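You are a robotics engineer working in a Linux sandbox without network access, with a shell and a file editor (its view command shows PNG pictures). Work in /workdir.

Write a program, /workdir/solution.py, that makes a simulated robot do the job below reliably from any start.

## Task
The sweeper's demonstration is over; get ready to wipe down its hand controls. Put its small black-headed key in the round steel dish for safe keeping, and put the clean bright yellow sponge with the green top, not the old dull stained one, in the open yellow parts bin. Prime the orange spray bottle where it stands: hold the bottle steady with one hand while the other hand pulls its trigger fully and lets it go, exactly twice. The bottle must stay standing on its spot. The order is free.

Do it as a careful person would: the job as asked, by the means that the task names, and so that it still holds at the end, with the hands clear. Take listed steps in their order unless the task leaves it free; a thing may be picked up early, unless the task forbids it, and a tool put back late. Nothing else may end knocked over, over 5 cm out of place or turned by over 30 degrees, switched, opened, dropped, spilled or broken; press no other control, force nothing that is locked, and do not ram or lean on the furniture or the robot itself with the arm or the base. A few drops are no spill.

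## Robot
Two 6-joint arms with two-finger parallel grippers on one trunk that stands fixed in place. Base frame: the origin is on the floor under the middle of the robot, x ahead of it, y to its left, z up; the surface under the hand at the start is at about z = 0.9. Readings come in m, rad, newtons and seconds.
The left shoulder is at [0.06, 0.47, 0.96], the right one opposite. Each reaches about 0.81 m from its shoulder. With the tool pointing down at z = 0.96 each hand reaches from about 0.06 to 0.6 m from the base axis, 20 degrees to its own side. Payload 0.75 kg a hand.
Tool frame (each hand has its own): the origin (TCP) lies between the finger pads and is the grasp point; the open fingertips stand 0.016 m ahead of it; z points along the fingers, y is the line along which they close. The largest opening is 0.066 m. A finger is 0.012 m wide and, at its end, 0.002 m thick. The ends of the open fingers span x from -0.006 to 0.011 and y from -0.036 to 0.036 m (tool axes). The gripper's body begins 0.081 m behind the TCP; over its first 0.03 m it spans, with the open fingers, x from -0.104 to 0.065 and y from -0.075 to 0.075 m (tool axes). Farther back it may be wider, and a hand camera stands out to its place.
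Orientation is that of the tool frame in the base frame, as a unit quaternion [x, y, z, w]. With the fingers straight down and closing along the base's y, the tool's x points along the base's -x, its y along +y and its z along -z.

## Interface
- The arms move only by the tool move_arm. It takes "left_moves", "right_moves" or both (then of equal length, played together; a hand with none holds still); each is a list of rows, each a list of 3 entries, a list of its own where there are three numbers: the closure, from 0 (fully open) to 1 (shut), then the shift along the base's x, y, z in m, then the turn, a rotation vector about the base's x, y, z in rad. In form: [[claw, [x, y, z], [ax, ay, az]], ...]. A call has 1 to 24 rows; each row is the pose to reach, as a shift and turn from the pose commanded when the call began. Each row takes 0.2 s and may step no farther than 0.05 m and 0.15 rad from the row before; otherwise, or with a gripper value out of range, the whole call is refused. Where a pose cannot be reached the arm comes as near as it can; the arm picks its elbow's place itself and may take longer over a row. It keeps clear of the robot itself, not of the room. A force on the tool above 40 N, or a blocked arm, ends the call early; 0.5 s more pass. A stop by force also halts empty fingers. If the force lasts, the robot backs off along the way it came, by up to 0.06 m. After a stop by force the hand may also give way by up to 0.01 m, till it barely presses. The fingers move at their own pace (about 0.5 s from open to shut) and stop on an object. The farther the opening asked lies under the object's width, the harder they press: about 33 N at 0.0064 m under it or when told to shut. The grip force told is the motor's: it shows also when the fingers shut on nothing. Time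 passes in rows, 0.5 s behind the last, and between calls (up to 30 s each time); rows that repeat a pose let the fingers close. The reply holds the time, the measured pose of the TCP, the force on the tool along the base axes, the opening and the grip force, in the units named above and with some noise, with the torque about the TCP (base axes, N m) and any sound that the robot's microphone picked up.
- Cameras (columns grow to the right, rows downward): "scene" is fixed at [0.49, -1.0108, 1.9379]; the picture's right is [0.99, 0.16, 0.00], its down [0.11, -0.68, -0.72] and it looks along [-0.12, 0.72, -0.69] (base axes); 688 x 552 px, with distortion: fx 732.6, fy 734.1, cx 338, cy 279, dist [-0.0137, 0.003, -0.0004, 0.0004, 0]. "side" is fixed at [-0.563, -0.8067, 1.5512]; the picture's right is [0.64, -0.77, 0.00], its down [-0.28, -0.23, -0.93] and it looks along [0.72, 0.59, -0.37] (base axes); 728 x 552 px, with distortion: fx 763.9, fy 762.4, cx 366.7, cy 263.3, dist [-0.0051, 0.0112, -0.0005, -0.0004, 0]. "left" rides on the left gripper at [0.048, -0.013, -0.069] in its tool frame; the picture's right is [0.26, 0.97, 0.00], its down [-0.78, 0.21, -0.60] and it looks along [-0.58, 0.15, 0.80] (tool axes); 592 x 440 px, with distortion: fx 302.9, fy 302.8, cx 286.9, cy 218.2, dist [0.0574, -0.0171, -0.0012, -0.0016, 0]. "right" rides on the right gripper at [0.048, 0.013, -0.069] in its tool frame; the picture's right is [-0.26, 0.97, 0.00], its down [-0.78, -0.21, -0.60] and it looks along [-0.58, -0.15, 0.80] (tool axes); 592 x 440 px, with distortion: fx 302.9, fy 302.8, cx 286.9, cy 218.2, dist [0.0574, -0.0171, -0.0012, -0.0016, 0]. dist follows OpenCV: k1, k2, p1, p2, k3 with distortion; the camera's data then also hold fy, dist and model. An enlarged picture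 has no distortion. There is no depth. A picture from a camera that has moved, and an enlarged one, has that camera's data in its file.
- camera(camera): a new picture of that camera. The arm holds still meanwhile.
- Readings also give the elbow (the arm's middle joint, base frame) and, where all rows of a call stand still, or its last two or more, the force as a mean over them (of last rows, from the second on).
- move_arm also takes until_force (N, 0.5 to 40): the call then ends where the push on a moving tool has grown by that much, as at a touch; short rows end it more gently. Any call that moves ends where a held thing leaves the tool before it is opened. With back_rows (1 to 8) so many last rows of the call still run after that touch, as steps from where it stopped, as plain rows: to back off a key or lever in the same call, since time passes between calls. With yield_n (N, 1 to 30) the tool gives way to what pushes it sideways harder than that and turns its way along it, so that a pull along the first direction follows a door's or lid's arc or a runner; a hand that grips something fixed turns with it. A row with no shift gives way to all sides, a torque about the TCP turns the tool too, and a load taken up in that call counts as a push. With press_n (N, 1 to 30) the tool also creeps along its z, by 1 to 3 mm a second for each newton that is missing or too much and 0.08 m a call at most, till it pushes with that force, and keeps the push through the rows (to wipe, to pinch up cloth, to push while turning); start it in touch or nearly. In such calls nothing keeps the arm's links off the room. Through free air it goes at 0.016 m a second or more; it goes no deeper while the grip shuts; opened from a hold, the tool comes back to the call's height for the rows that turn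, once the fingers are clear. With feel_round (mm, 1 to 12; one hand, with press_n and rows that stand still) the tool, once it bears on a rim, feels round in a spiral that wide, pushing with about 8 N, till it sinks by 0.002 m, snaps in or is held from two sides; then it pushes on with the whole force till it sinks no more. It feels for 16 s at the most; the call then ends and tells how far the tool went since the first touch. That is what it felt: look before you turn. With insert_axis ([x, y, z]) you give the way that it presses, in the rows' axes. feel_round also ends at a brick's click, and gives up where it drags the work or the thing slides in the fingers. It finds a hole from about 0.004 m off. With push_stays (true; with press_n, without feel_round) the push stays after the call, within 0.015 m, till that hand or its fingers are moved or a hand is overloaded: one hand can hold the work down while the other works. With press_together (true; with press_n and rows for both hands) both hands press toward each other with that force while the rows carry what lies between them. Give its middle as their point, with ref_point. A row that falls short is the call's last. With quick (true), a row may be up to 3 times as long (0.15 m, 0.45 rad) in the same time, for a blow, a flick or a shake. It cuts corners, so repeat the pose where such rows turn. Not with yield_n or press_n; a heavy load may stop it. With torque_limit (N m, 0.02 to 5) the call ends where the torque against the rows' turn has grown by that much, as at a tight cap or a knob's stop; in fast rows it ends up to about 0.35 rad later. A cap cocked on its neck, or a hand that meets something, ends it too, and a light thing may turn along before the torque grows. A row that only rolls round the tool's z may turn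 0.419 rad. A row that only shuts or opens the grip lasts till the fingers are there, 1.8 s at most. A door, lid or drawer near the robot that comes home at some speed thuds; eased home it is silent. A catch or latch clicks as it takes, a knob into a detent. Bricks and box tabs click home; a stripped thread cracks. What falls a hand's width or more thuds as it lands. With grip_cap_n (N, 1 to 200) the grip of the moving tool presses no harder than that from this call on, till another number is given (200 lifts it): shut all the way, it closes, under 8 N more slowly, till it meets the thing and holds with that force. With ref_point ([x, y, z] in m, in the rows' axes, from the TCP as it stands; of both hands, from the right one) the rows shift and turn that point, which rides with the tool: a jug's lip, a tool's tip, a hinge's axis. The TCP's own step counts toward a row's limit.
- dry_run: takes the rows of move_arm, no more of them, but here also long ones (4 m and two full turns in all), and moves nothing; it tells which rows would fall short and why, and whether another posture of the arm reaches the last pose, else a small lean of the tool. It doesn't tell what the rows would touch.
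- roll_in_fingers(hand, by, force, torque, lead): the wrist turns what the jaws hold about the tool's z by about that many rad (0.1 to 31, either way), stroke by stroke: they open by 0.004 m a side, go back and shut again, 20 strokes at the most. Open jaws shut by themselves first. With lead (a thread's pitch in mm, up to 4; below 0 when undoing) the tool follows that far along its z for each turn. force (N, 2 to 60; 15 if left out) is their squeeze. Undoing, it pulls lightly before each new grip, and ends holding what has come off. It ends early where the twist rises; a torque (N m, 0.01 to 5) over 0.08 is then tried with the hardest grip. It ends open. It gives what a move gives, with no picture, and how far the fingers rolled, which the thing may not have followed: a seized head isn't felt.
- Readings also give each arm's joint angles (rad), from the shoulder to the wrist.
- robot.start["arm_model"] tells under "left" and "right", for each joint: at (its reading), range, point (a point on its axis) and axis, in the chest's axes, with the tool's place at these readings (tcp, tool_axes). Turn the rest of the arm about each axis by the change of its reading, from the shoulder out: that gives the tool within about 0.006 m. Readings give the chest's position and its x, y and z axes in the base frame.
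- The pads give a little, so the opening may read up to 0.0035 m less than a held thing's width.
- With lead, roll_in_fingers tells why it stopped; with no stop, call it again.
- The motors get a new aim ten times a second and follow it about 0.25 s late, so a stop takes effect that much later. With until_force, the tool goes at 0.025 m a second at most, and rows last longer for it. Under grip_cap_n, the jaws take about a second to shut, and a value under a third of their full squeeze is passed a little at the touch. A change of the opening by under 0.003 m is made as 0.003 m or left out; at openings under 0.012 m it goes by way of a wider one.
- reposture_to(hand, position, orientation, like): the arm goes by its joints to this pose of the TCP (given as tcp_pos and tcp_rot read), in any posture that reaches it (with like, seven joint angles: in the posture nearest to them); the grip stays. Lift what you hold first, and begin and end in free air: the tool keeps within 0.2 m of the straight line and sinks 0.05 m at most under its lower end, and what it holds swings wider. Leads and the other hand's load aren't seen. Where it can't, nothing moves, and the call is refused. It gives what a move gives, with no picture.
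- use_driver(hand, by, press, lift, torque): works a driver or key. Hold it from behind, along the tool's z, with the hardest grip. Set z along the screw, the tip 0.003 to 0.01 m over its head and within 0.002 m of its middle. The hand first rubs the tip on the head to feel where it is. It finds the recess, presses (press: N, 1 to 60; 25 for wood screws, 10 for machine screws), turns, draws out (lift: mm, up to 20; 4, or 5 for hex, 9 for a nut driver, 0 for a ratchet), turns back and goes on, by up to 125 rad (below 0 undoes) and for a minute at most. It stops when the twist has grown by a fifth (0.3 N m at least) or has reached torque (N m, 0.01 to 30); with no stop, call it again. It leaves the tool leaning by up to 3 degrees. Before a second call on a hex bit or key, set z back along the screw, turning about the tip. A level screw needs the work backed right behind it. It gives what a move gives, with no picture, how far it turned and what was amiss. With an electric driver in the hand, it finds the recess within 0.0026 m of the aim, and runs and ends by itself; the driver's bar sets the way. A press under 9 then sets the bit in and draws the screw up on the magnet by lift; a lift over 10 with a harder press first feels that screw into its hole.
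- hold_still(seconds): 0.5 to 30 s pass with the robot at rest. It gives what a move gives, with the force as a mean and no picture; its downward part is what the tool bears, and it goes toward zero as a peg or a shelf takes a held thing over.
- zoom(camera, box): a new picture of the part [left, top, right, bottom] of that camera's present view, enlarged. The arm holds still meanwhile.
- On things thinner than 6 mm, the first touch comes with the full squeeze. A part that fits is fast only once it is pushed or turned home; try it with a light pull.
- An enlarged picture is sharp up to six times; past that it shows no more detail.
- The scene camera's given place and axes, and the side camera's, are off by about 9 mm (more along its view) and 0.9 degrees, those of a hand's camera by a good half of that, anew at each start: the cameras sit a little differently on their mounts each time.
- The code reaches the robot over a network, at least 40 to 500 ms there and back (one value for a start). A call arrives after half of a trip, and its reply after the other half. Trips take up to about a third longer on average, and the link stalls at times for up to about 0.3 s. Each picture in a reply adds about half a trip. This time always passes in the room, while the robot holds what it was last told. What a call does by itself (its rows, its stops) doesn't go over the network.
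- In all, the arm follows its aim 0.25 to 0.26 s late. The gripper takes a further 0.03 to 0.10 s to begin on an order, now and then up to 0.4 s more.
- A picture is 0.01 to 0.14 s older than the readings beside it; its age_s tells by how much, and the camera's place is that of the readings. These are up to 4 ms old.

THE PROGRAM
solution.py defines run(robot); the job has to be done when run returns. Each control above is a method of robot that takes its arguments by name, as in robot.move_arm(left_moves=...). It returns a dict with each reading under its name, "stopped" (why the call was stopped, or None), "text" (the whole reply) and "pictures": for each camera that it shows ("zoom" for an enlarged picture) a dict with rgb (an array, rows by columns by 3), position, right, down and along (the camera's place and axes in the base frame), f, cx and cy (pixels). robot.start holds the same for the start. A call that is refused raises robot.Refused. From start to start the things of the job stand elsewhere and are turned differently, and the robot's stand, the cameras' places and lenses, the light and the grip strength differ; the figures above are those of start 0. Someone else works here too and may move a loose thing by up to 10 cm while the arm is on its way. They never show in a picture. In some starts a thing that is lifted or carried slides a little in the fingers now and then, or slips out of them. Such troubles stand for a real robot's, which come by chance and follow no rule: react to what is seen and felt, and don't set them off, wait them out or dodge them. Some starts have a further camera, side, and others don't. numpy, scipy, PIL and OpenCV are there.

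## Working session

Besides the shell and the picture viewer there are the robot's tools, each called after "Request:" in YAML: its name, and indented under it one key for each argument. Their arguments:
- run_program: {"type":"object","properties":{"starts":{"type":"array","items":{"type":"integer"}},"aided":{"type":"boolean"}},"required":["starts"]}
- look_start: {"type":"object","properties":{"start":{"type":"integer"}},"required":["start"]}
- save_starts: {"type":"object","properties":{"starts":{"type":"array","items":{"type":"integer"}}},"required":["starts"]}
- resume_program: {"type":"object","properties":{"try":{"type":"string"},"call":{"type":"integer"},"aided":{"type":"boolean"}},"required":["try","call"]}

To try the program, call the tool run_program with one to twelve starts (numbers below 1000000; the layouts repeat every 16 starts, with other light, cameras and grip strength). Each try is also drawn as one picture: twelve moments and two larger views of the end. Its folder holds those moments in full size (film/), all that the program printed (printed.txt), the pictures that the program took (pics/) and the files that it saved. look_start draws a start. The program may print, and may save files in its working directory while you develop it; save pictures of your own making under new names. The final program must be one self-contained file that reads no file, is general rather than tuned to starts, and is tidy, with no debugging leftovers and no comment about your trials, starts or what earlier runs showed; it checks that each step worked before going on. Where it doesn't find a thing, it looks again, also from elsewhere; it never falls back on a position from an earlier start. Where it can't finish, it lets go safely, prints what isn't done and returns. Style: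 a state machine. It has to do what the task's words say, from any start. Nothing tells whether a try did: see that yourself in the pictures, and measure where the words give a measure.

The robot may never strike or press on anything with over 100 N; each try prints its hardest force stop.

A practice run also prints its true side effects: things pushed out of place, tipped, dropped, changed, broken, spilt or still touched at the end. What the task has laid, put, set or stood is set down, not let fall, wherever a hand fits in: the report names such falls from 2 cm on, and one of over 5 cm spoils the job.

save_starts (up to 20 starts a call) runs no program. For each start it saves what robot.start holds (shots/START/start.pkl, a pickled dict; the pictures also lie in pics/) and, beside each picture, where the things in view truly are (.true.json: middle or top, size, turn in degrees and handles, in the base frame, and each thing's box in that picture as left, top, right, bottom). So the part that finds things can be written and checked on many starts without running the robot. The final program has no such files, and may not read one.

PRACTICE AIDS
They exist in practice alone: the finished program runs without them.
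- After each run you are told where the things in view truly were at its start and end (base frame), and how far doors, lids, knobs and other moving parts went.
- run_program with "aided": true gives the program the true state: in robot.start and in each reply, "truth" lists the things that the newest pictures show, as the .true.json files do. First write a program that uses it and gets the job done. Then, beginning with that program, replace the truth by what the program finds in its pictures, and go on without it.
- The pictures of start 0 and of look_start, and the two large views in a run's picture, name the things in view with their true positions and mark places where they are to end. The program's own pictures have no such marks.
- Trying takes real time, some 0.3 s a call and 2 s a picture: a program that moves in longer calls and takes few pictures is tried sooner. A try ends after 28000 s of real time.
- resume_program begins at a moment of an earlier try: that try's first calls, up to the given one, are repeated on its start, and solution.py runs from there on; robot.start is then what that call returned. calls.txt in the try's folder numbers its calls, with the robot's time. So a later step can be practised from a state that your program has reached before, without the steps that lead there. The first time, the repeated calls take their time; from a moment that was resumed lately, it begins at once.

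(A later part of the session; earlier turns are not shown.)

```bash
cd /workdir && cat src/80_errands.py
```

```text
# ---------------------------------------------------------------- taking a thing to its container

class Errand:
    """What the key and the sponge have in common. Poses are kept in the frame of the thing that they refer to."""
    thing = container = side = solid = None
    clear_height = None         # over the table, at which the hand is clear of the container
    hover = None                # over its resting place, at which the thing arrives
    comfort = None              # the cost up to which a grasp is taken without making room for it
    FORK = 0.014                # the opening for raking
    SHIFT = (10 * MM, 10 * MM, 2 * DEG)     # how far setting the thing down may move the container

    def __init__(self, rig):
        self.rig, self.hand, self.done = rig, rig.hands[self.side], False
        self.hints = []         # where the thing may lie if it is not where it is mapped
        self.rakes = 0
        self.carries = 0        # the tries to deliver it with the present hold
        self.grasp = None       # the tool's poses for taking it, in its frame
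        self.taken_at = None    # the tool's pose when it took the thing
        self.hold = None        # the tool's pose in the frame of the held thing
        self.way_down = None    # the tool's pose for setting it down, in the frame of the container

    def faults(self):
        return [] if self.done else [f'the {self.thing} is not in the {self.container}']

    def on_thing(self, pose):
        return self.rig.frame_of(self.thing) @ pose

    def on_container(self, pose):
        return self.rig.frame_of(self.container) @ pose

    def plan_grasp(self):
        """Tells whether there is a grasp with room enough. The more often room was made, the less will do."""
        cost, self.grasp = next(iter(self.grasps()), (np.inf, None))
        return cost < self.comfort + self.rakes

    def crampedness(self, places):
        """The cost of each place for the thing: the table should be bare there, with nothing standing close by."""
        radius = 15 + THINGS[self.thing].extent / 2 / MM
        ground = places[:, None] + np.vstack([oval(radius, radius, 0), oval(radius / 2, radius / 2, 0)])
        air = places[:, None] + np.vstack([oval(radius - 10, radius - 10, 40), oval(60, 60, 110)])
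        view = self.rig.view(self.side)
        view.block(posed(self.on_thing(np.eye(4)), self.solid))
        foreign = np.where(view.shows(ground), sample(view.colour(grey), view.project(ground)), 0.2).mean(1)
        costs = 6 * foreign + crowding(self.rig.distance(air, self.hand, [self.thing]), 0.03)
        return np.where(costs < 5, costs, np.inf)

    def rake_clear(self):
        """Sets the fingertips down behind the thing and rakes it into the open."""
        hand, corners = self.hand, self.solid[0]
        _, half_width, height = corners.max(0)
        self.rakes += 1
        heading, length, lean, roll = grid(np.arange(0, 360, 15) * DEG, (0.04, 0.055, 0.07), np.arange(-45, 46, 15) * DEG,
                                           (0, np.pi))
        ahead = about(2, heading)[:, :, 0]
        behind = (-ahead @ corners.T).max(1) + 8 * MM + height * np.tan(np.maximum(lean + FINGER_TAPER, 0))
        starts = tip_at(tool_turn(heading, np.pi / 2 + lean, roll), *(-behind * ahead.T[:2]), 5 * MM * abs(np.sin(lean)))
        stroke = ahead * (behind - half_width - 5 * MM + length)[:, None]
        ways = np.array([backed(starts, back) for back in np.linspace(height + 0.05, 0, 6)]
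                        + [shifted(starts, share * stroke) for share in (0.33, 0.67, 1)])
        goals = carry(self.rig.frame_of(self.thing), ahead * length[:, None])
        costs = self.crampedness(goals) + 10 * length + (lean / 1.2) ** 2 + hand.wrist_turn(self.on_thing(starts))
        best = hand.choose(self.on_thing(ways), costs, 0.02, opening=self.FORK, touching=[self.thing])
        hand.grip(0.036)
        hand.travel(self.on_thing(ways[0, best]))
        self.rig.watch(hand, self.thing, self.rig.fixed_cameras)
        hand.grip(self.FORK)
        *way_in, start, _, _, end = self.on_thing(ways[:, best])
        self.hints = [goals[best, :2]]
        self.rig.atlas.forget(self.thing)
        hand.slide(*way_in[:3], pace=0.008)
        hand.settle(way_in[-1], pace=0.006)
        hand.descend(start)
        with suppress(Slip):
            hand.slide(shifted(end, -2 * MM * UP), pace=0.005)
        hand.slide(backed(hand.pose, height + 0.02))

    def seat(self, hold):
        self.hold, self.hand.load = hold, posed(inverse(hold), self.solid)

    def take_over(self):
        """The thing is in the fingers: it leaves the map and becomes the hand's load."""
        self.seat(inverse(self.rig.frame_of(self.thing)) @ self.hand.pose)
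        self.rig.atlas.forget(self.thing)
        self.carries = 0
        with suppress(Slip):
            self.hand.rise(0.04, 0.01)
        self.check_hold()

    def holding(self):
        return 0.004 < self.hand.width < 0.036 and self.hand.squeeze > 4

    def check_hold(self):
        if not self.holding():
            raise Setback(f'the {self.thing} is not in the fingers')

    def carry_over(self):
        """Brings the thing over the container. If no camera can tell from there that the container is still in its
        place, the hand steps back for a look at it and comes again."""
        hand, rig = self.hand, self.rig
        self.carries += 1
        hand.rise(TABLE_Z + self.clear_height - hand.pose[2, 3])
        rig.glance()
        if not self.arrive():
            if not rig.visit(hand, self.container):
                rig.locate(self.container)
            self.arrive()

    def arrive(self):
        """Goes over the container; tells whether a camera then shows it in its place."""
        self.way_down = self.plan_way_down()
        self.hand.travel(self.hand.above(self.on_container(self.way_down), self.hover))
        self.check_hold()
        try:
            self.rig.watch(self.hand, self.container, self.rig.fixed_cameras, convincing)
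        except OutOfSight:
            return False
        return True

    def deliver(self):
        self.rig.atlas.loosen(self.container, self.SHIFT)
        self.set_down()
        self.let_go()

    def put_back(self):
        """Takes the held thing down to the table where it came from."""
        hand = self.hand
        hand.travel(hand.above(self.taken_at, 0.04))
        hand.slide(self.taken_at, pace=0.006)

    def let_go(self):
        """Opens the fingers and lifts them clear of whatever they may be among."""
        hand = self.hand
        if hand.load:
            self.hints, hand.load = [hand.pose[:2, 3]], []
        hand.grip(FULL_OPENING)
        hand.rise(TABLE_Z + self.clear_height - hand.pose[2, 3])


class KeyErrand(Errand):
    thing, container, side = 'key', 'dish', 'left'
    solid, clear_height, hover, comfort = [np.vstack(KEY.parts)], 0.08, 0.042, 1.8
    OPENING = 0.044

    def grasps(self):
        """The head is pinched across its width, with both fingertips down on the table. The hand is pitched
        enough to reach the dish."""
        hand = self.hand
        flip, skew, pitch = grid((0, np.pi), np.arange(-24, 25, 6) * DEG, np.arange(-48, 49, 8) * DEG)
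        turns = about(2, flip + skew) @ tool_turn(0, np.pi / 2 + pitch)
        grasps = tip_at(turns, 0.0, 0.0, 5 * MM * abs(np.sin(pitch)))
        goal = self.on_container(frame(origin=DISH_FLOOR * UP))[:3, 3]
        arrivals = tip_at(tool_turn(hand.bearing(goal), np.pi / 2 - abs(pitch) - 8 * DEG), *goal)
        costs = (skew / 0.35) ** 2 + (pitch / 0.9) ** 2 + 0.5 * awkwardness(hand.joints_for(arrivals))
        stages = hand.descent(self.on_thing(grasps), 0.055)
        return [(cost, grasps[k]) for cost, k in hand.ranked(stages, costs, 0.025, opening=self.OPENING)]

    def pick(self):
        hand, grasp = self.hand, self.grasp
        hand.grip(self.OPENING)
        hand.travel(hand.above(self.on_thing(grasp), 0.055))
        self.rig.watch(hand, 'key')
        hand.settle(hand.above(self.on_thing(grasp), 0.016), 2.5 * MM)
        self.rig.watch(hand, 'key')
        self.taken_at = self.on_thing(grasp)
        hand.descend(self.taken_at)
        for force in (7, 200):
            hand.grip(0.0, force)
        self.check_hold()
        self.take_over()

    def plan_way_down(self):
        hand = self.hand
        yaw, tilt, x, y = grid(np.arange(0, 360, 15) * DEG, np.arange(-24, 25, 8) * DEG, *[np.array([-15, 0, 15]) * MM] * 2)
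        lying = frame(about(2, yaw) @ about(1, tilt), np.column_stack([x, y, 0 * x])) @ frame(origin=(-0.01, 0, 0))
        underside = np.vstack(self.solid + posed(self.hold, fingers(hand.width, [FINGER_END])))
        ways = shifted(lying, np.outer(DISH_FLOOR - carry(lying, underside)[..., 2].min(1), UP)) @ self.hold
        poses = self.on_container(ways)
        costs = (np.hypot(x, y) / 0.03) ** 2 + (tilt / 0.35) ** 2 + hand.wrist_turn(poses)
        return ways[hand.choose(hand.descent(poses, self.clear_height), costs, 0.022, opening=self.OPENING)]

    def set_down(self):
        hand, pose = self.hand, self.on_container(self.way_down)
        hand.slide(hand.above(pose, 0.035), hand.above(pose, 0.012))
        hand.settle(pose, 3 * MM, pace=0.004, tries=3)
        if hand.pose[2, 3] > pose[2, 3] + 0.012:
            raise Setback('the key does not come down to the floor of the dish')
        hand.grip(self.OPENING)
        hand.load = []
        hand.rise(self.clear_height - DISH_FLOOR)

    def lies_inside(self, view):
        """Whether the floor of the dish shows a dark patch of the size of the key's head."""
        floor = view.stamp(posed(self.on_container(np.eye(4)), [oval(60, 60, 4)])) > view.blocked
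        head = view.stamp(posed(self.on_container(np.eye(4)), [KEY_HEAD])).sum()
        if floor.sum() < 5 * head:
            return False
        brightness = view.rgb.mean(2)
        patches = (floor & (brightness < 0.55 * np.median(brightness[floor]))).astype(np.uint8)
        kernel = cv2.getStructuringElement(cv2.MORPH_ELLIPSE, (int(0.45 * np.sqrt(head)) | 1,) * 2)
        stats = cv2.connectedComponentsWithStats(cv2.morphologyEx(patches, cv2.MORPH_OPEN, kernel))[2]
        return any(0.5 * head < area < 1.6 * head for area in stats[1:, cv2.CC_STAT_AREA])


class SpongeErrand(Errand):
    """The sponge is as wide as the open jaws, so it is pinched by an edge: one finger digs in under its side
    while the other presses on its top."""
    thing, container, side = 'sponge', 'bin', 'right'
    solid, clear_height, hover, comfort = [SPONGE_BLOCK], 0.15, 0.15, 4.5
    SQUEEZE = 13

    def check_hold(self):
        """Also fits the sponge to the hand's picture, which tells how it now sits in the fingers."""
        super().check_hold()
        hand, level = self.hand, standing(np.zeros(3))
        view = self.rig.view(hand.side, past_load=False)
        view.pose = level @ self.hold @ inverse(hand.pose) @ view.pose
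        slack = own_motions(level) * ([12 * MM] * 3 + [12 * DEG] * 3)
        view.doubt = slack @ slack.T
        sighting = match(view, SPONGE, np.zeros(2), 0.025, 0.0)
        if plausible(sighting):
            self.seat(inverse(standing(sighting.spot)) @ level @ self.hold)

    def grasps(self):
        hand = self.hand
        face, roll, dip, skew, tilt, along = grid(np.arange(4), (-np.pi / 2, np.pi / 2), np.array([50, 55, 60]) * DEG,
                                                  *[np.arange(-20, 21, 10) * DEG] * 2, np.array([-12, 0, 12]) * MM)
        turns = about(2, skew) @ about(1, tilt) @ tool_turn(np.pi / 2, dip, roll)
        across = turns[:, :, 1] * np.sign(turns[:, 2, 1:2])
        side = -SPONGE_SIZE[1 - face % 2] / 2

        def lower_finger_at(inside, height, opening):
            tips = tip_at(turns, along - 0.02 * across[:, 0], side + inside, height + 5 * MM * abs(np.sin(tilt)))
            return frame(about(2, face * np.pi / 2)) @ shifted(tips, across * opening / 2)

        ways = np.array([lower_finger_at(-10 * MM, 14 * MM, FULL_OPENING), lower_finger_at(-5 * MM, 0, FULL_OPENING),
                         lower_finger_at(-2 * MM, 0, 0.052), lower_finger_at(13 * MM, 0, 0.034)])
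        poses = self.on_thing(ways)
        costs = (1.5 * (face % 2) + ((dip - 54 * DEG) / 0.2) ** 2 + (skew / 0.45) ** 2 + (tilt / 0.4) ** 2
                 + (along / 0.025) ** 2)
        stages = [hand.above(poses[0], 0.04), *poses]
        return [(cost, ways[:, k]) for cost, k in hand.ranked(stages, costs, 0.022, touching=['sponge'])]

    def pick(self):
        hand, way = self.hand, self.grasp
        hand.travel(hand.above(self.on_thing(way[0]), 0.04))
        self.rig.watch(hand, 'sponge')
        hand.settle(self.on_thing(way[0]), 3 * MM)
        self.rig.watch(hand, 'sponge')
        hand.descend(self.on_thing(way[1]), 2 * MM)
        self.taken_at = self.on_thing(way[3])
        with suppress(Slip):
            hand.slide(self.on_thing(way[2]), pace=0.004, opening=0.052)
            hand.slide(self.taken_at, pace=0.002, opening=0.034)
        hand.grip(0.0, self.SQUEEZE)
        self.take_over()

    def plan_way_down(self):
        """The hand has to stand nearly upright in the bin, so the sponge comes down on its far edge."""
        hand = self.hand
        ahead = np.arctan2(self.hold[1, 2], self.hold[0, 2])
        heading, x, y, tip, pitch = grid(np.arange(0, 360, 15) * DEG, np.arange(-60, 61, 20) * MM, np.arange(-12, 13, 12) * MM,
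                                         np.arange(10, 41, 10) * DEG, np.arange(-12, 13, 12) * DEG)
        turns = about(2, heading) @ about(1, tip) @ about(0, pitch) @ about(2, -ahead)
        middle = np.array([0, 0, SPONGE_SIZE[2] / 2])
        height = abs(turns[:, 2]) @ SPONGE_SIZE / 2
        ways = frame(turns, np.column_stack([x, y, BIN_FLOOR + height]) - turns @ middle) @ self.hold
        poses = self.on_container(ways)
        costs = ((height - middle[2]) / 0.015) ** 2 + hand.wrist_turn(poses) + (x / 0.08) ** 2
        return ways[hand.choose([hand.above(poses, h) for h in (0, 0.05, 0.1)], costs, 0.025)]

    def set_down(self):
        """From where its far edge touches, the sponge is bent down as flat as the bin lets the hand go."""
        hand = self.hand
        down = self.on_container(self.way_down)
        corners = carry(down, hand.load[0])[:, 2]
        touching = shifted(down, (TABLE_Z + BIN_FLOOR - corners.min()) * UP)
        flatter = shifted(touching, -np.arange(0, max(np.ptp(corners) - 0.044, MM), 0.004)[:, None] * UP)
        down = flatter[np.cumprod(hand.clearance(hand.joints_for(flatter)) > 0.01)[1:].sum()]
        hand.slide(*[hand.above(touching, h) for h in (0.12, 0.08, 0.05)], pace=0.015)
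        hand.settle(hand.above(touching, 0.05), 3 * MM, tries=2)
        for _ in range(3):
            with suppress(Slip):
                hand.slide(hand.above(touching, 0.02), touching, down, pace=0.008)
                hand.descend(down, 2 * MM)
            if hand.pose[2, 3] > touching[2, 3] + 0.012:
                raise Setback('the sponge does not come down to the floor of the bin')
            hand.grip(FULL_OPENING)
            hand.load = []
            hand.rise(0.03, 0.01)
            if not self.clings():
                break

    def clings(self):
        """Whether the sponge moves when the open fingers are shut a little."""
        before = self.rig.view(self.hand.side)
        self.hand.grip(0.036)
        after = self.rig.view(self.hand.side)
        self.hand.grip(FULL_OPENING)
        changed = sum((one.colour(green) * other.colour(yellow))[(one.blocked | other.blocked) == 0].sum()
                      for one, other in ((before, after), (after, before)))
        return changed > 0.04 * before.colour(green).sum() + 100

    def lies_inside(self, view):
        """Whether the sponge's green shows low down in the bin."""
        pose = self.on_container(np.eye(4))
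        low_down = view.stamp(posed(pose, [box((-112, 112), (-68, 68), (4, 60))]))
        opening = view.stamp(posed(pose, [box((-112, 112), (-70, 70), [125])]))
        whole = view.stamp(posed(pose, SPONGE.parts)).sum()
        return (view.colour(green)[(low_down & opening) > view.blocked] > 0.5).sum() > 0.15 * whole
```

```bash
cd /workdir && cat src/30_vision.py
```

```text
# ---------------------------------------------------------------- pictures

def camera_frame(picture):
    axes = np.column_stack([picture['right'], picture['down'], picture['along']])
    return frame(Rotation.from_matrix(axes).as_matrix(), picture['position'])


class View:
    """A picture freed of distortion, with its camera's frame and what is in doubt about that frame."""

    def __init__(self, picture, camera=None):
        self.camera, self.f, self.centre = camera, picture['f'], np.array([picture['cx'], picture['cy']])
        rgb = np.ascontiguousarray(picture['rgb'])
        self.size = np.array(rgb.shape[1::-1])
        if picture.get('dist') is not None:
            lens = np.array([[self.f, 0, self.centre[0]], [0, picture.get('fy', self.f), self.centre[1]], [0, 0, 1]])
            pinhole = lens.copy()
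            pinhole[1, 1] = self.f
            maps = cv2.initUndistortRectifyMap(lens, np.asarray(picture['dist'], float), None, pinhole,
                                               rgb.shape[1::-1], cv2.CV_32FC1)
            rgb = cv2.remap(rgb, *maps, cv2.INTER_LINEAR, borderMode=cv2.BORDER_REPLICATE)
        self.rgb = cv2.GaussianBlur(rgb.astype(np.float32) + 1, (0, 0), 0.8)
        self.pose = self.given = camera_frame(picture)
        self.slopes = None      # how the camera's errors move it
        self.doubt = None       # the covariance of that motion
        self.blocked = np.zeros(rgb.shape[:2], np.uint8)
        self.colours = {}

    def local(self, points):
        return (points - self.pose[:3, 3]) @ self.pose[:3, :3]

    def project(self, points):
        local = self.local(points)
        return self.centre + self.f * local[..., :2] / np.maximum(local[..., 2:], 0.01)

    def gradient(self, points, normals):
        """The shift in pixels along each normal for a metre's shift of its point."""
        local = self.local(points)
        slope = np.column_stack([normals, -(normals * local[:, :2]).sum(1) / local[:, 2]])
        return self.f / local[:, 2:] * slope @ self.pose[:3, :3].T

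    def on_level(self, pixel, z):
        """Where the pixel's ray comes down to the height z; None if it doesn't."""
        ray = self.pose[:3, :3] @ np.append((pixel - self.centre) / self.f, 1)
        length = (z - self.pose[2, 3]) / ray[2]
        return self.pose[:3, 3] + length * ray if length > 0 else None

    def shows(self, points):
        pixels = self.project(points)
        index = np.clip(pixels, 0, self.size - 1).astype(int)
        within = ((pixels > 4) & (pixels < self.size - 5)).all(-1) & (self.local(points)[..., 2] > 0.02)
        return within & (self.blocked[index[..., 1], index[..., 0]] == 0)

    def clearest_ray(self):
        """The direction that is farthest from all that is blocked, and from the picture's border."""
        room = distance_transform_edt(np.pad(self.blocked == 0, 1))[1:-1, 1:-1]
        pixel = np.unravel_index(room.argmax(), room.shape)[::-1]
        ray = self.pose[:3, :3] @ np.append(pixel - self.centre, self.f)
        return ray / np.linalg.norm(ray)

    def stamp(self, parts, covers=()):
        """The silhouette of a solid, less that of its covers."""
        mask = np.zeros_like(self.blocked)
        for value, solid in ((1, parts), (0, covers)):
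            for part in solid:
                if self.local(part)[:, 2].min() > 0.005:
                    fill(mask, self.project(part), value)
        return mask

    def block(self, parts, rim=5):
        """Marks what a solid hides."""
        self.blocked |= cv2.dilate(self.stamp(parts), np.ones((2 * rim + 1, 2 * rim + 1), np.uint8))

    def colour(self, test):
        if test not in self.colours:
            self.colours[test] = test(*np.moveaxis(self.rgb, -1, 0)).astype(np.float32)
        return self.colours[test]


def fill(image, pixels, value=1):
    hull = cv2.convexHull(np.clip(pixels, -4000, 4000).astype(np.float32))
    cv2.fillConvexPoly(image, np.rint(hull * 8).astype(np.int32), value, shift=3)


def sample(image, pixels):
    pixels = pixels.astype(np.float32)
    return cv2.remap(image, pixels[..., 0], pixels[..., 1], cv2.INTER_LINEAR, borderMode=cv2.BORDER_REPLICATE)


def saturation(r, g, b):
    high, low = np.maximum(np.maximum(r, g), b), np.minimum(np.minimum(r, g), b)
    return (high - low) / (high + low + 20)


def wood(r, g, b):
    return (abs(g / r - 0.78) < 0.1) & (abs(b / g - 0.7) < 0.13) & (r > 60)


def of_wood(values, r, g, b, usual):
    """The median of the values over the table top's pixels."""
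    top = wood(r, g, b)
    return np.median(values[top]) if top.mean() > 0.03 else usual


def orange(r, g, b):
    """Glossy orange, with its pink glints."""
    body = ramp(g / r, 0.67, 0.57) * ramp(g / r, 0.2, 0.28) * ramp(b / r, 0.5, 0.38) * ramp(r, 25, 50)
    hue = (g - b) / np.maximum(r - b, 1)
    return np.maximum(body, ramp(hue, 0.34, 0.26) * ramp(r - g, 12, 19) * ramp(b / r, 0.3, 0.4) * ramp(r, 70, 100))


def yellow(r, g, b):
    """Yellow plastic, from its shadows to its pale glare."""
    hue = ramp(g / r, 0.62, 0.7) * ramp(g / r, 1.05, 0.95)
    return hue * ramp(1.3 * g / r - b / g, 0.39, 0.49) * ramp(b / g, 0.76, 0.68) * ramp(r, 30, 50)


def green(r, g, b):
    return ramp(g / r, 1.1, 1.35) * ramp(g / b, 1.1, 1.3) * ramp(g - np.maximum(r, b), 3, 7)


def foam(r, g, b):
    return ramp(g / r, 0.6, 0.68) * ramp(g / r, 1.1, 1.0) * ramp(b / g / of_wood(b / g, r, g, b, 0.7), 0.92, 0.8)


def blue(r, g, b):
    return ramp(b / r, 1.6, 2.2) * ramp(b / g, 1.25, 1.5) * ramp(b, 25, 45)


def dark(r, g, b):
    return ramp(np.maximum(np.maximum(r, g), b), 90, 35)


def unseen(r, g, b):
    """Black may be a part of the robot, so it says nothing on what lies behind it."""
    return (np.maximum(np.maximum(r, g), b) < 62) & (saturation(r, g, b) < 0.13)


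def grey(r, g, b):
    level = saturation(r, g, b)
    return ramp(level / of_wood(level, r, g, b, 0.25), 0.7, 0.35)


def steel(r, g, b):
    return grey(r, g, b) * ramp(g, 30, 50)


def black(r, g, b):
    return ramp(r / of_wood(r, r, g, b, 150), 0.7, 0.5) * ramp(saturation(r, g, b), 0.2, 0.12)


# ---------------------------------------------------------------- fitting shapes to pictures

@dataclass(eq=False)
class Shape:
    """A thing as it rests on the table, in its own frame."""
    colour: object          # the colour of the parts
    parts: list
    period: float           # it looks the same after this turn; 0 if it is round
    covers: tuple = ()      # parts of other colours
    marker: object = None   # the colour by which it is first spotted, if that is another one
    trim: tuple = None      # a second colour that it has to show, and the parts of that colour
    field: Field = None     # of all that a hand must keep clear of
    lopsided: bool = False  # its ends differ in a way that matters to its outline alone
    least_fill: float = 0.8
    least_score: float = 0.6

    def __post_init__(self):
        corners = np.vstack(self.parts)
        self.middle, self.extent = corners[:, 2].mean(), np.ptp(corners, axis=0).max()
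        self.bounds = box(*zip(corners.min(0) / MM, corners.max(0) / MM))

    def at(self, spot):
        pose = standing(spot)
        return posed(pose, self.parts), posed(pose, self.covers)


@dataclass
class Sighting:
    shape: Shape
    spot: np.ndarray         # x, y, yaw, and how far it seems raised and leant
    information: np.ndarray  # what the edges tell of those six numbers
    pull: np.ndarray         # where the edges alone would draw them, weighted by that information
    score: float             # how much of the outline in sight lies on an edge of the right colour
    seen: float              # how much of the outline is in sight
    support: float           # the length of those edges, in pixels


def outline(view, parts, covers=(), spacing=4.0):
    """Points on the edge of a solid's silhouette, and their outward normals in the picture."""
    hulls = []
    for part in (*parts, *covers):
        pixels = np.clip(view.project(part), -4000, 4000)
        order = cv2.convexHull(pixels.astype(np.float32), returnPoints=False)[:, 0]
        sides = np.roll(pixels[order], -1, 0) - pixels[order]
        lengths = np.linalg.norm(sides, axis=1) + 1e-9
        hulls.append((part[order], pixels[order], lengths, sides[:, ::-1] * [1, -1] / lengths[:, None]))
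    points, normals = [], []
    for k, (corners, _, lengths, outward) in enumerate(hulls[:len(parts)]):
        ends = np.cumsum(lengths)
        along = np.arange(spacing / 2, ends[-1], spacing)
        side = np.searchsorted(ends, along)
        share = ((ends[side] - along) / lengths[side])[:, None]
        spots = corners[side] * share + np.roll(corners, -1, 0)[side] * (1 - share)
        beside = view.project(spots) + 1.5 * outward[side]
        free = np.ones(len(spots), bool)
        for _, pixels, _, others in hulls[:k] + hulls[k + 1:]:
            free &= (beside @ others.T - (pixels * others).sum(1)).max(1) > 0
        points.append(spots[free])
        normals.append(outward[side][free])
    return np.vstack(points), np.vstack(normals)


def nearest_edges(view, colour, pixels, normals, reach):
    """How far out along each normal the colour ends, and whether it clearly ends there."""
    steps = np.arange(-reach - 2, reach + 2.1, 0.5 if reach < 10 else 1.0)
    width = 4 if reach < 10 else 3
    line = pixels[:, None] + steps[:, None] * normals[:, None]
    sums = np.cumsum(np.pad(sample(view.colour(colour), line), ((0, 0), (1, 0))), 1)
    drop = (2 * sums[:, width:-width] - sums[:, :-2 * width] - sums[:, 2 * width:]) / width
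    places = (steps[width - 1:-width] + steps[width:len(steps) - width + 1]) / 2
    best = (drop * (1 - 0.4 * abs(places) / reach)).argmax(1)
    offset, clear = places[best], drop[np.arange(len(best)), best] > 0.3
    edge = pixels + offset[:, None] * normals
    clear &= sample(view.blocked, (edge + 2 * normals)[None])[0] == 0
    if reach < 6:
        across = sample(view.rgb, edge[:, None] + np.linspace(-3, 3, 13)[:, None] * normals[:, None])
        change = across[:, 0] - across[:, -1]
        share = ((across - across[:, -1:]) @ change[..., None])[..., 0] / ((change ** 2).sum(1)[:, None] + 1)
        offset = offset + np.clip(np.clip(share, 0, 1).sum(1) / 2 - 3.25, -1.5, 1.5)
    return offset, clear


def robust_step(slopes, misses, noise, spread, prior, off_prior):
    """One Gauss-Newton step that discounts misses beyond the spread; gives it and its information matrix."""
    step, information = np.zeros(len(prior)), prior
    for width in (3 * spread, 1.5 * spread, spread, spread):
        weights = 1 / (1 + ((misses - slopes @ step) / width) ** 2) ** 2 / noise ** 2
        information = slopes.T * weights @ slopes + prior
        step = np.linalg.solve(information, slopes.T @ (weights * misses) - prior @ off_prior)
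    return step, information


def stencil(view, parts, covers, scale, corner, size):
    """A solid's silhouette (1) and a band around it (-1), in a scaled window of the picture."""
    inside, covered = np.zeros(size[::-1], np.uint8), np.zeros(size[::-1], np.uint8)
    for image, solid in ((inside, parts), (covered, covers)):
        for part in solid:
            fill(image, (view.project(part) - corner + 0.5) * scale - 0.5)
    band = cv2.dilate(inside, cv2.getStructuringElement(cv2.MORPH_ELLIPSE, (11, 11)))
    return (2.0 * inside - band).astype(np.float32) * (1 - covered)


def evidence(view, shape, scale, corner, size):
    """In the same window: 1 where the picture has the shape's colour, -1 where not, 0 where it can't tell."""
    image = 2 * view.colour(shape.colour) - 1
    if shape.marker is not black:
        image = np.where((image < 0) & (view.colour(unseen) > 0), -0.15, image)
    image = (image * (1 - view.blocked)).astype(np.float32)
    if scale < 0.8:
        image = cv2.GaussianBlur(image, (0, 0), 0.4 / scale)
    return cv2.warpAffine(image, np.column_stack([scale * np.eye(2), (0.5 - corner) * scale - 0.5]), tuple(size))


def rough_matches(view, shape, spots, radius):
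    """For each spot, the shift of the silhouette in the picture that suits best: (merit, spot, shift)."""
    depth = view.local(np.append(spots[0][:2], TABLE_Z + shape.middle))[2]
    solids = [shape.at(spot) for spot in spots]
    pixels = view.project(np.vstack([np.vstack(parts) for parts, _ in solids]))
    slack = min(radius * view.f / max(depth, 0.05), 150)
    low, high = np.maximum(pixels.min(0), -slack), np.minimum(pixels.max(0), view.size + slack)
    if (high - low < 4).any():
        return []
    scale = min(1.5, 60 / np.sqrt(np.prod(high - low)))
    corner, size, pad = low - 6 / scale, ((high - low) * scale).astype(int) + 12, int(slack * scale) + 1
    field = evidence(view, shape, scale, corner - pad / scale, size + 2 * pad)
    away = np.hypot(*np.mgrid[-pad:pad + 1, -pad:pad + 1]) / pad
    matches = []
    for spot, (parts, covers) in zip(spots, solids):
        pattern = stencil(view, parts, covers, scale, corner, size)
        merit = cv2.matchTemplate(field, pattern, cv2.TM_CCORR) / (abs(pattern).sum() + 1) - 0.03 * away ** 2
        row, column = np.unravel_index(merit.argmax(), merit.shape)
        matches.append((merit[row, column], spot, (np.array([column, row]) - pad) / scale))
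    return matches


def edge_slopes(view, spot, points, normals):
    """How far each edge point moves along its normal with each of the spot's six numbers."""
    slope = view.gradient(points, normals)
    return np.hstack([slope, np.cross(points - standing(spot)[:3, 3], slope)])[:, [0, 1, 5, 2, 3, 4]]


def fit(view, shape, spot, shift, leeway):
    """Pulls the shape's outline onto the picture's edges; leeway is how far x, y and yaw may be off."""
    start = np.concatenate([spot, np.zeros(3)])
    levelling = motion_at(standing(spot)[:3, 3])[3:]
    doubt = levelling @ view.doubt @ levelling.T + np.diag([2 * MM, 0.5 * DEG, 0.5 * DEG]) ** 2
    prior = np.linalg.inv(block_diag(np.diag(leeway) ** 2, doubt))
    extent = min(np.ptp(view.project(np.vstack(shape.at(spot)[0])), axis=0).max(), 400)
    spacing = np.clip(extent / 40, 1.5, 5)
    points, normals = outline(view, *shape.at(spot), spacing)
    near = (view.local(points)[:, 2] > 0.03) & (abs(view.project(points) + shift - view.size / 2) < view.size / 2).all(1)
    slopes = edge_slopes(view, start, points[near], normals[near])
    spot = start + robust_step(slopes, normals[near] @ shift, 15, 100, prior, np.zeros(6))[0]
    for reach in (*np.maximum(extent * np.array([0.09, 0.07, 0.05, 0.03, 0.02]), 3), 4, 3, 3):
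        points, normals = outline(view, *shape.at(spot), spacing)
        in_sight = view.shows(points)
        if in_sight.sum() < 12:
            return None
        points, normals = points[in_sight], normals[in_sight]
        pixels, slopes = view.project(points), edge_slopes(view, spot, points, normals)
        misses, clear = nearest_edges(view, shape.colour, pixels, normals, reach)
        pixels_a_mm = view.f * MM / np.median(view.local(points)[:, 2])
        noise = np.hypot(2.5, 1.2 * pixels_a_mm) * (1 + reach / 8)
        step, information = robust_step(slopes[clear], misses[clear], noise, max(reach / 2.5, 1.5), prior, spot - start)
        spot = spot + step
    on_edge = clear & (abs(misses - slopes @ step) < np.hypot(1.5, 0.6 * pixels_a_mm))
    inner = (pixels - 2.5 * normals)[None]
    hidden = (sample(view.colour(unseen), inner)[0] > 0.5) & (sample(view.colour(shape.colour), inner)[0] < 0.5)
    hidden &= ~on_edge
    inside = view.stamp(*shape.at(spot)) > view.blocked
    coloured = view.colour(shape.colour)[inside] > 0.5
    filled = coloured.sum() / ((coloured | (view.colour(unseen)[inside] == 0)).sum() + 1)
    strain = spot[3:] @ prior[3:, 3:] @ spot[3:]
    score = on_edge.sum() / ((~hidden).sum() + 1) * min(1, filled / shape.least_fill) ** 2 - 0.01 * max(0, strain - 12)
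    return Sighting(shape, spot, information - prior, prior @ (spot - start), score,
                    (~hidden).sum() / len(in_sight), on_edge.sum() * spacing)


def match(view, shape, xy, radius, yaw=None):
    """The best fit of the shape near a place, at any yaw or near the given one; None if there is none."""
    period = shape.period * (2 if shape.lopsided else 1)
    if not period:
        yaws, leeway = [0.0], 1e-3
    elif yaw is None:
        yaws, leeway = np.arange(0, period, 15 * DEG), 0.3
    else:
        yaws, leeway = np.arange(yaw, yaw + period - 1, np.pi), 0.12
    matches = rough_matches(view, shape, [np.append(xy[:2], yaw) for yaw in yaws], radius)
    tried, sightings = [], []
    for merit, spot, shift in sorted(matches, key=lambda m: -m[0]):
        if len(tried) < 4 and merit > 0.05 and all(abs(wrap(spot[2] - t, period)) > 0.6 for t in tried):
            tried.append(spot[2])
            sighting = fit(view, shape, spot, shift, (radius, radius, leeway))
            if sighting and yaw is not None and shape.period > np.pi and spot[2] != yaw:
                sighting.score -= 0.05 if convincing(sighting) else 1
            sightings.append(sighting)
    stray = 0.0 if yaw is None else 0.25 / radius ** 2
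    return max(filter(None, sightings), key=lambda s: worth(s) - stray * ((s.spot[:2] - xy[:2]) ** 2).sum(), default=None)


def worth(sighting):
    return sighting.score * min(1.0, 0.4 + sighting.seen)


def convincing(sighting):
    """Whether a sighting can stand by itself. The less of it is in sight, the better it has to fit."""
    return (sighting is not None and sighting.seen >= 0.33
            and sighting.score >= sighting.shape.least_score + max(0.5 - sighting.seen, 0))


def plausible(sighting):
    """Whether a sighting will do for a thing that was expected there."""
    return sighting is not None and (sighting.score >= sighting.shape.least_score and sighting.seen >= 0.3
                                     or sighting.score >= 0.4 and sighting.support >= 150)


def in_work_zone(place, margin=0.0):
    return all(low - margin < value < high + margin for value, (low, high) in zip(place, WORK_ZONE))


def candidates(view, shape):
    """Places in the work zone with a patch of the shape's colour and about its size, the likeliest first."""
    mask = ((view.colour(shape.marker or shape.colour) > 0.5) & (view.blocked == 0)).astype(np.uint8)
    mask = cv2.morphologyEx(mask, cv2.MORPH_OPEN, np.ones((3, 3), np.uint8))
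    _, _, stats, centres = cv2.connectedComponentsWithStats(mask)
    found = []
    for area, centre in zip(stats[1:, cv2.CC_STAT_AREA], centres[1:]):
        place = view.on_level(centre, TABLE_Z + shape.middle) if area >= 12 else None
        if place is not None and in_work_zone(place, 0.05):
            pixels = view.project(np.vstack(shape.at([*place[:2], 0.8])[0])).astype(np.float32)
            share = area / (cv2.contourArea(cv2.convexHull(pixels)) + 1)
            if 0.15 < share < (1.6 if shape.marker else 4):
                found.append((abs(np.log(share / 0.8)), place))
    return [place for _, place in sorted(found, key=lambda f: f[0])[:6]]


def trimmed(view, sighting):
    """Whether the thing has its second colour, as far as that part of it is in sight."""
    if sighting.shape.trim is None:
        return True
    colour, parts = sighting.shape.trim
    patch = view.stamp(posed(standing(sighting.spot), parts), sighting.shape.at(sighting.spot)[0]) > view.blocked
    return patch.sum() < 40 or view.colour(colour)[patch].mean() > 0.25


def search(view, shape):
    """The sightings of the shape anywhere in the picture, the best first."""
    sightings = [match(view, shape, place, 0.45 * shape.extent) for place in candidates(view, shape)]
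    return sorted((s for s in sightings if s and in_work_zone(s.spot) and trimmed(view, s)), key=worth, reverse=True)


def fit_mount(given, views, openings):
    """The true frame of a hand's camera in the tool frame, from its views of the fingers, and how well it fits."""
    prior = np.diag(np.array([6 * MM] * 3 + [0.35 * DEG] * 3) ** -2)
    fits = []
    for shift in [np.zeros(3)] + [sign * 8 * MM * axis for axis in np.eye(3) for sign in (1, -1)]:
        change = np.concatenate([shift, np.zeros(3)])
        for reach in (45, 35, 25, 15, 9, 5, 4, 3):
            slopes, misses, count = [], [], 0
            for view, opening in zip(views, openings):
                view.pose = moved(given, change)
                points, normals = outline(view, fingers(opening, [FINGER_END]))
                keep = view.shows(points) & (points[:, 2] > FINGER_END[:, 2].min() + MM)
                points, normals = points[keep], normals[keep]
                offset, clear = nearest_edges(view, dark, view.project(points), normals, reach)
                slope = view.gradient(points, normals)
                slopes.append(-np.hstack([slope, np.cross(points - view.pose[:3, 3], slope)])[clear])
                misses.append(offset[clear])
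                count += len(points)
            misses = np.concatenate(misses)
            change += robust_step(np.vstack(slopes), misses, 2 + reach / 4, max(reach / 2.5, 1), prior, change)[0]
        fits.append((moved(given, change), (abs(misses) < 1.2).sum() / count))
        if fits[-1][1] > 0.8:
            break
    return max(fits, key=lambda f: f[1])
```

```bash
cd /workdir && cat src/85_priming.py src/90_job.py src/40_things.py
```

```text
# ---------------------------------------------------------------- priming the bottle

class Priming:
    """One hand holds the bottle under its neck. The other comes from the side, with one finger behind the
    collar and one before the trigger, and pulls by shutting. Poses are kept in the bottle's frame."""
    PULLS = 2
    STANDOFF, GAP = 0.075, 0.028
    SHIFT = (2 * MM, 2 * MM, 4 * DEG)       # how far a grip may move the bottle
    COLLAR_RADIUS, TRIGGER_FRONT, TRIGGER_STROKE, PULL_HEIGHT = 16.5 * MM, 46 * MM, 13 * MM, 214 * MM

    def __init__(self, rig):
        self.rig, self.pulls = rig, 0
        self.holder = self.puller = self.hold = self.straddle = None
        self.tried = []         # the poses that have been planned before
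        self.engaged = []       # the hands that are at the bottle
        self.spot = None        # where the bottle stood when it was taken hold of
        self.unmoved = True

    @property
    def done(self):
        return self.pulls >= self.PULLS

    def faults(self):
        checks = {f'the trigger was pulled {self.pulls} times, not {self.PULLS}': self.pulls == self.PULLS,
                  'the bottle is not seen standing on its spot': self.unmoved}
        return [fault for fault, passed in checks.items() if not passed]

    def on_bottle(self, pose):
        return self.rig.frame_of('bottle') @ pose

    def straddles(self):
        """The finger's upper edge bears on the trigger; the lower it lies, the less force the pull takes."""
        side, skew, dip, roll = grid((-1, 1), np.arange(-24, 31, 6) * DEG, np.arange(-6, 25, 6) * DEG, (0, np.pi))
        turns = tool_turn(side * (np.pi / 2 + skew), dip, roll)
        front = self.TRIGGER_FRONT * np.cos(skew) + 6 * MM * abs(np.sin(skew))
        depth = 7 * MM + np.maximum(0, -self.TRIGGER_FRONT * np.sin(skew))
        middle = (front - self.COLLAR_RADIUS) / 2 + 1 * MM
        height = self.PULL_HEIGHT - 5 * MM - (depth + 6 * MM) * np.tan(dip + FINGER_TAPER)
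        poses = tip_at(turns, middle * np.cos(skew) - depth * np.sin(skew),
                       side * (middle * np.sin(skew) + depth * np.cos(skew)), height)
        under_head = HEAD_FIELD.nearest(np.eye(4), carry(poses, finger_skin(FULL_OPENING)))
        return poses, ((skew - 10 * DEG) / 0.3) ** 2 + (dip / 0.5) ** 2 + crowding(under_head, 0.009)

    def holds(self):
        azimuth, dip, roll, height = grid(np.arange(0, 360, 10) * DEG, np.arange(-10, 31, 10) * DEG, (0, np.pi),
                                          np.array([138, 150, 162, 174, 184]) * MM)
        poses = backed(frame(tool_turn(azimuth, dip, roll), np.outer(height, UP)), 4 * MM)
        askew = ramp(height, 0.18, 0.14) * np.sin(azimuth) ** 2
        by_body = BOTTLE.field.nearest(np.eye(4), carry(shifted(poses, -5 * MM * UP), finger_skin(FULL_OPENING)))
        by_trigger = TRIGGER_FIELD.nearest(np.eye(4), carry(poses, finger_skin(0.034)))
        costs = 4 * askew + (dip / 0.7) ** 2 + crowding(by_body, 0.014) + crowding(by_trigger, 0.015)
        return poses, np.where(by_body > 3 * MM, costs, np.inf)

    def plan(self):
        """Picks the hands and their poses, leaning away from those that have been tried."""
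        (straddles, straddle_costs), (holds, hold_costs) = self.straddles(), self.holds()

        def shortlist(hand, poses, costs, count):
            costs = costs + sum(0.4 * (abs(poses - pose).max((1, 2)) < 0.25) for pose in self.tried)
            stages = [backed(self.on_bottle(poses), back) for back in (0, self.STANDOFF / 2, self.STANDOFF)]
            return hand.ranked(stages, costs, 0.025, count, touching=['bottle'])

        puller_skin = np.vstack([HAND_SKIN, finger_skin(FULL_OPENING)])
        best = (np.inf,)
        for holder, puller in itertools.permutations(self.rig.hands.values()):
            pulling = shortlist(puller, straddles, straddle_costs, 25)
            for hold_cost, hold in shortlist(holder, holds, hold_costs, 150) if pulling else ():
                costs, index = map(np.array, zip(*pulling))
                if hold_cost + costs[0] >= best[0]:
                    break
                apart = np.minimum(*[ARM_FIELDS[0].nearest(holds[hold], carry(backed(straddles[index], back), puller_skin))
                                     for back in (0, self.STANDOFF / 2)])
                costs = np.where(apart > 0.008, hold_cost + costs + crowding(apart, 0.032), np.inf)
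                if costs.min() < best[0]:
                    best = (costs.min(), holder, puller, holds[hold], straddles[index[costs.argmin()]])
        if len(best) == 1:
            raise Setback('the hands find no room at the bottle')
        _, self.holder, self.puller, self.hold, self.straddle = best
        self.tried += [self.hold, self.straddle]

    def stand_by(self, hand, pose):
        hand.grip(FULL_OPENING)
        hand.travel(backed(self.on_bottle(pose), self.STANDOFF))
        self.rig.watch(hand, 'bottle')

    def take_hold(self):
        hand = self.holder
        self.rig.take_clicks()
        self.stand_by(self.puller, self.straddle)
        self.stand_by(hand, self.hold)
        self.engaged, self.spot = [hand], self.rig.atlas['bottle']
        hand.settle(backed(self.on_bottle(self.hold), 0.03), 3 * MM)
        self.rig.watch(hand, 'bottle')
        hand.settle(self.on_bottle(self.hold), 1.5 * MM, pace=0.008)
        hand.grip(0.0, 20)
        self.check_hold()
        self.rig.atlas.loosen('bottle', self.SHIFT)

    def check_hold(self):
        if not (0.022 < self.holder.width < 0.055 and self.holder.squeeze > 8):
            raise Setback('the bottle is not held')

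    def reach_trigger(self):
        hand = self.puller
        self.rig.watch(hand, 'bottle')
        self.engaged = [hand, self.holder]
        for tolerance in (3 * MM, 1.2 * MM):
            hand.settle(backed(self.on_bottle(self.straddle), self.GAP), tolerance)
            self.rig.watch(hand, 'bottle')
        hand.settle(self.on_bottle(self.straddle), 1.5 * MM, pace=0.005)
        self.rig.watch(hand, 'bottle')
        hand.settle(self.on_bottle(self.straddle), 2 * MM, pace=0.005, tries=2)
        self.check_hold()
        self.pulls += self.rig.take_clicks()

    def follow_trigger(self, share):
        """Shifts the hand by a share of the trigger's stroke, so that shutting leaves the bottle unmoved."""
        self.puller.nudge(np.eye(6)[1] * -np.sign(self.straddle[0, 1]) * share * self.TRIGGER_STROKE)

    def pull(self):
        """Shuts on the trigger. A pull that has begun is carried through, since it counts once it has clicked."""
        hand = self.puller
        with suppress(Setback):
            self.follow_trigger(0.5)
        for force in (20, 200, 200):
            with suppress(Setback):
                hand.grip(0.0, force)
        home = 0.038 < hand.width < 0.055 and hand.squeeze > 12
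        self.pulls += max(self.rig.take_clicks(), home)
        if not home:
            raise Setback('the trigger was not pulled home')

    def release(self):
        """Opens, and draws the fingers back from the trigger."""
        hand = self.puller
        hand.grip(FULL_OPENING)
        self.rig.atlas.loosen('bottle', self.SHIFT)
        self.follow_trigger(-0.5)
        hand.slide(backed(self.on_bottle(self.straddle), self.GAP), pace=0.006)

    def let_go(self):
        """The hands leave the bottle the way they came, the one at the trigger first."""
        while self.engaged:
            hand = self.engaged[0]
            hand.grip(FULL_OPENING)
            pose = self.on_bottle(self.hold if hand is self.holder else self.straddle)
            hand.slide(backed(pose, self.STANDOFF), pace=0.008)
            self.engaged.pop(0)
            self.pulls += self.rig.take_clicks()

    def check_bottle(self):
        rig = self.rig
        seen = 'bottle' in rig.look(self.holder.side, 'bottle') or rig.locate('bottle')
        self.unmoved = seen and np.linalg.norm(rig.atlas['bottle'][:2] - self.spot[:2]) < 0.03


# ---------------------------------------------------------------- the job

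class State(Enum):
    SURVEY = auto()
    CALIBRATE = auto()
    CHOOSE = auto()
    FIND = auto()
    MAKE_ROOM = auto()
    PICK = auto()
    CARRY = auto()
    SET_DOWN = auto()
    PUT_BACK = auto()
    PLAN_PRIMING = auto()
    HOLD_BOTTLE = auto()
    REACH_TRIGGER = auto()
    PULL = auto()
    RELEASE = auto()
    LET_GO = auto()
    RECOVER = auto()
    GIVE_UP = auto()
    REPORT = auto()
    DONE = auto()


class Job:
    """Each state is the method of its name, which returns the next state. A Setback leads to RECOVER."""
    PATIENCE = 7    # setbacks after which a chore is left; twice as many end the job

    def __init__(self, robot):
        self.rig = Rig(robot)
        self.priming = Priming(self.rig)
        self.chores = [KeyErrand(self.rig), SpongeErrand(self.rig), self.priming]
        self.chore, self.setbacks = None, Counter()

    def run(self):
        state = State.SURVEY
        while state is not State.DONE:
            state = self.step(state)

    def step(self, state):
        try:
            return getattr(self, state.name.lower())()
        except (Setback, ValueError, cv2.error) as setback:
            print(f'{state.name}: {setback}')
            self.setbacks[self.chore] += 1
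            return State.RECOVER if self.setbacks[self.chore] < 2 * self.PATIENCE else State.GIVE_UP

    def worth_trying(self, chore):
        return not chore.done and self.setbacks[chore] < self.PATIENCE

    def survey(self):
        rig = self.rig
        for camera in rig.fixed_cameras:
            rig.study(rig.view(camera, rig.robot.start['pictures'][camera]), () if 'sponge' in rig.atlas else ['sponge'])
        return State.CALIBRATE

    def calibrate(self):
        """Where the fingers do not stand out from what lies behind them, the hand tries again over the table."""
        for hand in self.rig.hands.values():
            for place in lookouts(hand)[:3]:
                if self.rig.calibrate(hand):
                    break
                self.rig.face(hand, np.array([[*place, TABLE_Z]]), 0.3)
        return State.CHOOSE

    def choose(self):
        chore = next(filter(self.worth_trying, self.chores), None)
        if chore is not self.chore:
            for hand in self.rig.hands.values():
                hand.rest()
        if chore is None:
            return State.REPORT
        self.chore = chore
        return State.PLAN_PRIMING if chore is self.priming else State.FIND

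    def find(self):
        """Looks into the container, and for the thing if it is not there."""
        rig, errand = self.rig, self.chore
        if 'bottle' not in rig.atlas:
            rig.find(errand.hand, 'bottle')
        rig.find(errand.hand, errand.container)
        errand.done = errand.lies_inside(rig.view(errand.side))
        if errand.done:
            return State.CHOOSE
        rig.find(errand.hand, errand.thing, errand.hints)
        return State.PICK if errand.plan_grasp() else State.MAKE_ROOM

    def make_room(self):
        """Rakes the thing into the open. Where that cannot be done, a cramped grasp has to do."""
        self.setbacks[self.chore] += 1
        try:
            self.chore.rake_clear()
        except NoRoom:
            if self.chore.grasp is None:
                raise
            return State.PICK
        self.chore.let_go()
        return State.CHOOSE

    def pick(self):
        self.chore.pick()
        return State.CARRY

    def carry(self):
        """If there is no way into the container with this hold, the thing is put back to be taken anew."""
        try:
            self.chore.carry_over()
        except NoRoom:
            self.setbacks[self.chore] += 1
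            return State.PUT_BACK
        return State.SET_DOWN

    def set_down(self):
        self.chore.deliver()
        return State.FIND

    def put_back(self):
        self.chore.put_back()
        self.chore.let_go()
        return State.CHOOSE

    def plan_priming(self):
        for hand in self.rig.hands.values():
            hand.rest()
        for hand in self.rig.hands.values():
            self.rig.find(hand, 'bottle')
            hand.rest()
        self.priming.plan()
        return State.HOLD_BOTTLE

    def hold_bottle(self):
        self.priming.take_hold()
        return State.REACH_TRIGGER

    def reach_trigger(self):
        self.priming.reach_trigger()
        return State.LET_GO if self.priming.done else State.PULL

    def pull(self):
        self.priming.pull()
        return State.RELEASE

    def release(self):
        self.priming.release()
        return State.LET_GO if self.priming.done else State.REACH_TRIGGER

    def let_go(self):
        if self.priming.engaged:
            self.priming.let_go()
            self.priming.check_bottle()
        return State.CHOOSE

    def recover(self):
        if self.chore is None:
            return State.CALIBRATE
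        if self.chore is self.priming:
            return State.LET_GO
        if self.chore.hand.load and self.chore.holding():
            return State.CARRY if self.worth_trying(self.chore) and self.chore.carries < 3 else State.PUT_BACK
        self.chore.let_go()
        return State.CHOOSE

    def give_up(self):
        for hand in self.rig.hands.values():
            with suppress(Setback):
                if hand.load:
                    hand.sink()
            with suppress(Setback):
                hand.load = []
                hand.grip(FULL_OPENING)
                hand.rest()
        return State.REPORT

    def report(self):
        faults = [fault for chore in self.chores for fault in chore.faults()]
        print('Not done: ' + '; '.join(faults) if faults else 'The job is done.')
        return State.DONE


def run(robot):
    Job(robot).run()
# ---------------------------------------------------------------- the things

# The bottle: the origin lies under its neck, and x points out of the nozzle.
BOTTLE_RINGS = [oval(50.1, 27.1, 0, 2.6), oval(53.7, 28, 8, 2.6), oval(53.6, 28.6, 100, 2.6),
                oval(47.3, 25.8, 116, 2.6), oval(30.8, 21.3, 147, 2.5), oval(15.5, 15.9, 177),
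                oval(13.6, 13.6, 186), oval(13.6, 13.6, 208.6)]
BOTTLE_BODY = [np.vstack(BOTTLE_RINGS[:4])] + [np.vstack(BOTTLE_RINGS[k:k + 2]) for k in range(3, 7)]
COLLAR = [drum(16.5, 208.6, 226.2), drum(10.7, 226.2, 240)]
TRIGGER = [slab([(31.2, 246), (40.6, 247), (39.6, 220.6), (47.2, 220.6)], 6.2),
           slab([(38.8, 201.6), (43.9, 201.6), (39.6, 220.6), (47.2, 220.6)], 6.2)]
TRIGGER_PIVOT = np.array([36, 0, 248]) * MM
TRIGGER_TRAVEL = 20 * DEG
NOZZLE = [box((45, 58), (-7.4, 7.4), (252.8, 267.8))]
SPRAY_HEAD = (slab([(45, 250), (45, 268), (42, 270), (-24, 267), (-31, 262), (-35, 245), (-16, 238), (14, 240)], 12.5),
              slab([(-31, 262), (-39.5, 232), (-34, 226.5), (-16, 238)], 12.5))
BOTTLE_TOP = COLLAR + TRIGGER + NOZZLE
BOTTLE = Shape(orange, BOTTLE_BODY + BOTTLE_TOP, 2 * np.pi, SPRAY_HEAD, least_fill=0.5,
               field=Field([*BOTTLE_BODY, *BOTTLE_TOP, *SPRAY_HEAD], 2.5 * MM))
HEAD_FIELD, TRIGGER_FIELD = Field([*NOZZLE, *SPRAY_HEAD], 1.5 * MM), Field(TRIGGER, 2 * MM)
OTHER_BOTTLE = Shape(blue, BOTTLE_BODY, np.pi, least_fill=0.5, least_score=0.45,
                     field=Field([np.vstack([oval(62, 36, 0, 3), oval(62, 36, 120, 3), oval(66, 28, 275, 3)])], 5 * MM))

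# The key: the origin lies under the widest part of its head, and x points along the blade.
KEY_HEAD = plate([(-12, 8), (-11, 10.8), (-8, 12.6), (7, 12.6), (17.5, 5.5)], 0, 6)
KEY_BLADE = [box((17.5, 21.5), (-5, 5), (2, 4)), plate([(21.5, 3), (34, 3), (37.5, 0.3)], 2, 4)]
KEY = Shape(grey, [KEY_HEAD] + KEY_BLADE, 2 * np.pi, marker=black)

DISH_FLOOR = 14 * MM
DISH_WALL = np.vstack([box((58, 62), (-12, 12), [0]), box((69, 75), (-15, 15), [42])])
DISH = Shape(steel, [drum(73, 40, 42)], 0, least_score=0.5,
             field=Field(list(carry(frame(about(2, np.arange(16) * np.pi / 8)), DISH_WALL)), 3 * MM))

SPONGE_SIZE, SPONGE_BLOCK = np.array([96, 66, 32]) * MM, box((-48, 48), (-33, 33), (0, 32))
SPONGE = Shape(green, [rounded(47.5, 32, 8, 24, 31), rounded(46.5, 31, 7, 31, 32)], np.pi,
               trim=(foam, [rounded(47.5, 32, 8, 1, 24)]), field=Field([SPONGE_BLOCK], 4 * MM))

# The bin: x points out of its low front.
BIN_WALLS = [np.vstack([box((-117.5, 117.5), (side * 71, side * 75), [125]),
                        box((-114, 114), (side * 68, side * 71), [0])]) for side in (-1, 1)]
BIN_WALLS += [np.vstack([box((-117.5, -113), (-75, 75), [125]), box((-114, -111), (-71, 71), [0])]),
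              np.vstack([box((112, 116), (-73, 73), [65]), box((111, 114), (-71, 71), [0])]),
              box((-114, 114), (-71, 71), (0, 4)), box((-117, -102), (-73, 73), (112, 121)),
              box((114, 117.5), (-74, -63), (65, 125)), box((114, 117.5), (63, 74), (65, 125))]
BIN_SIDES = BIN_WALLS[:3] + BIN_WALLS[5:6]
BIN = Shape(yellow, BIN_WALLS, np.pi, lopsided=True,
            field=Field(BIN_SIDES + [part * [-1, 1, 1] for part in BIN_SIDES[2:]], 2.5 * MM))
BIN_FLOOR = 4 * MM

THINGS = {'bottle': BOTTLE, 'bin': BIN, 'dish': DISH, 'other bottle': OTHER_BOTTLE, 'sponge': SPONGE, 'key': KEY}
LANDMARKS = ('bottle', 'bin', 'dish')
FIXTURES = (*LANDMARKS, 'other bottle')
```

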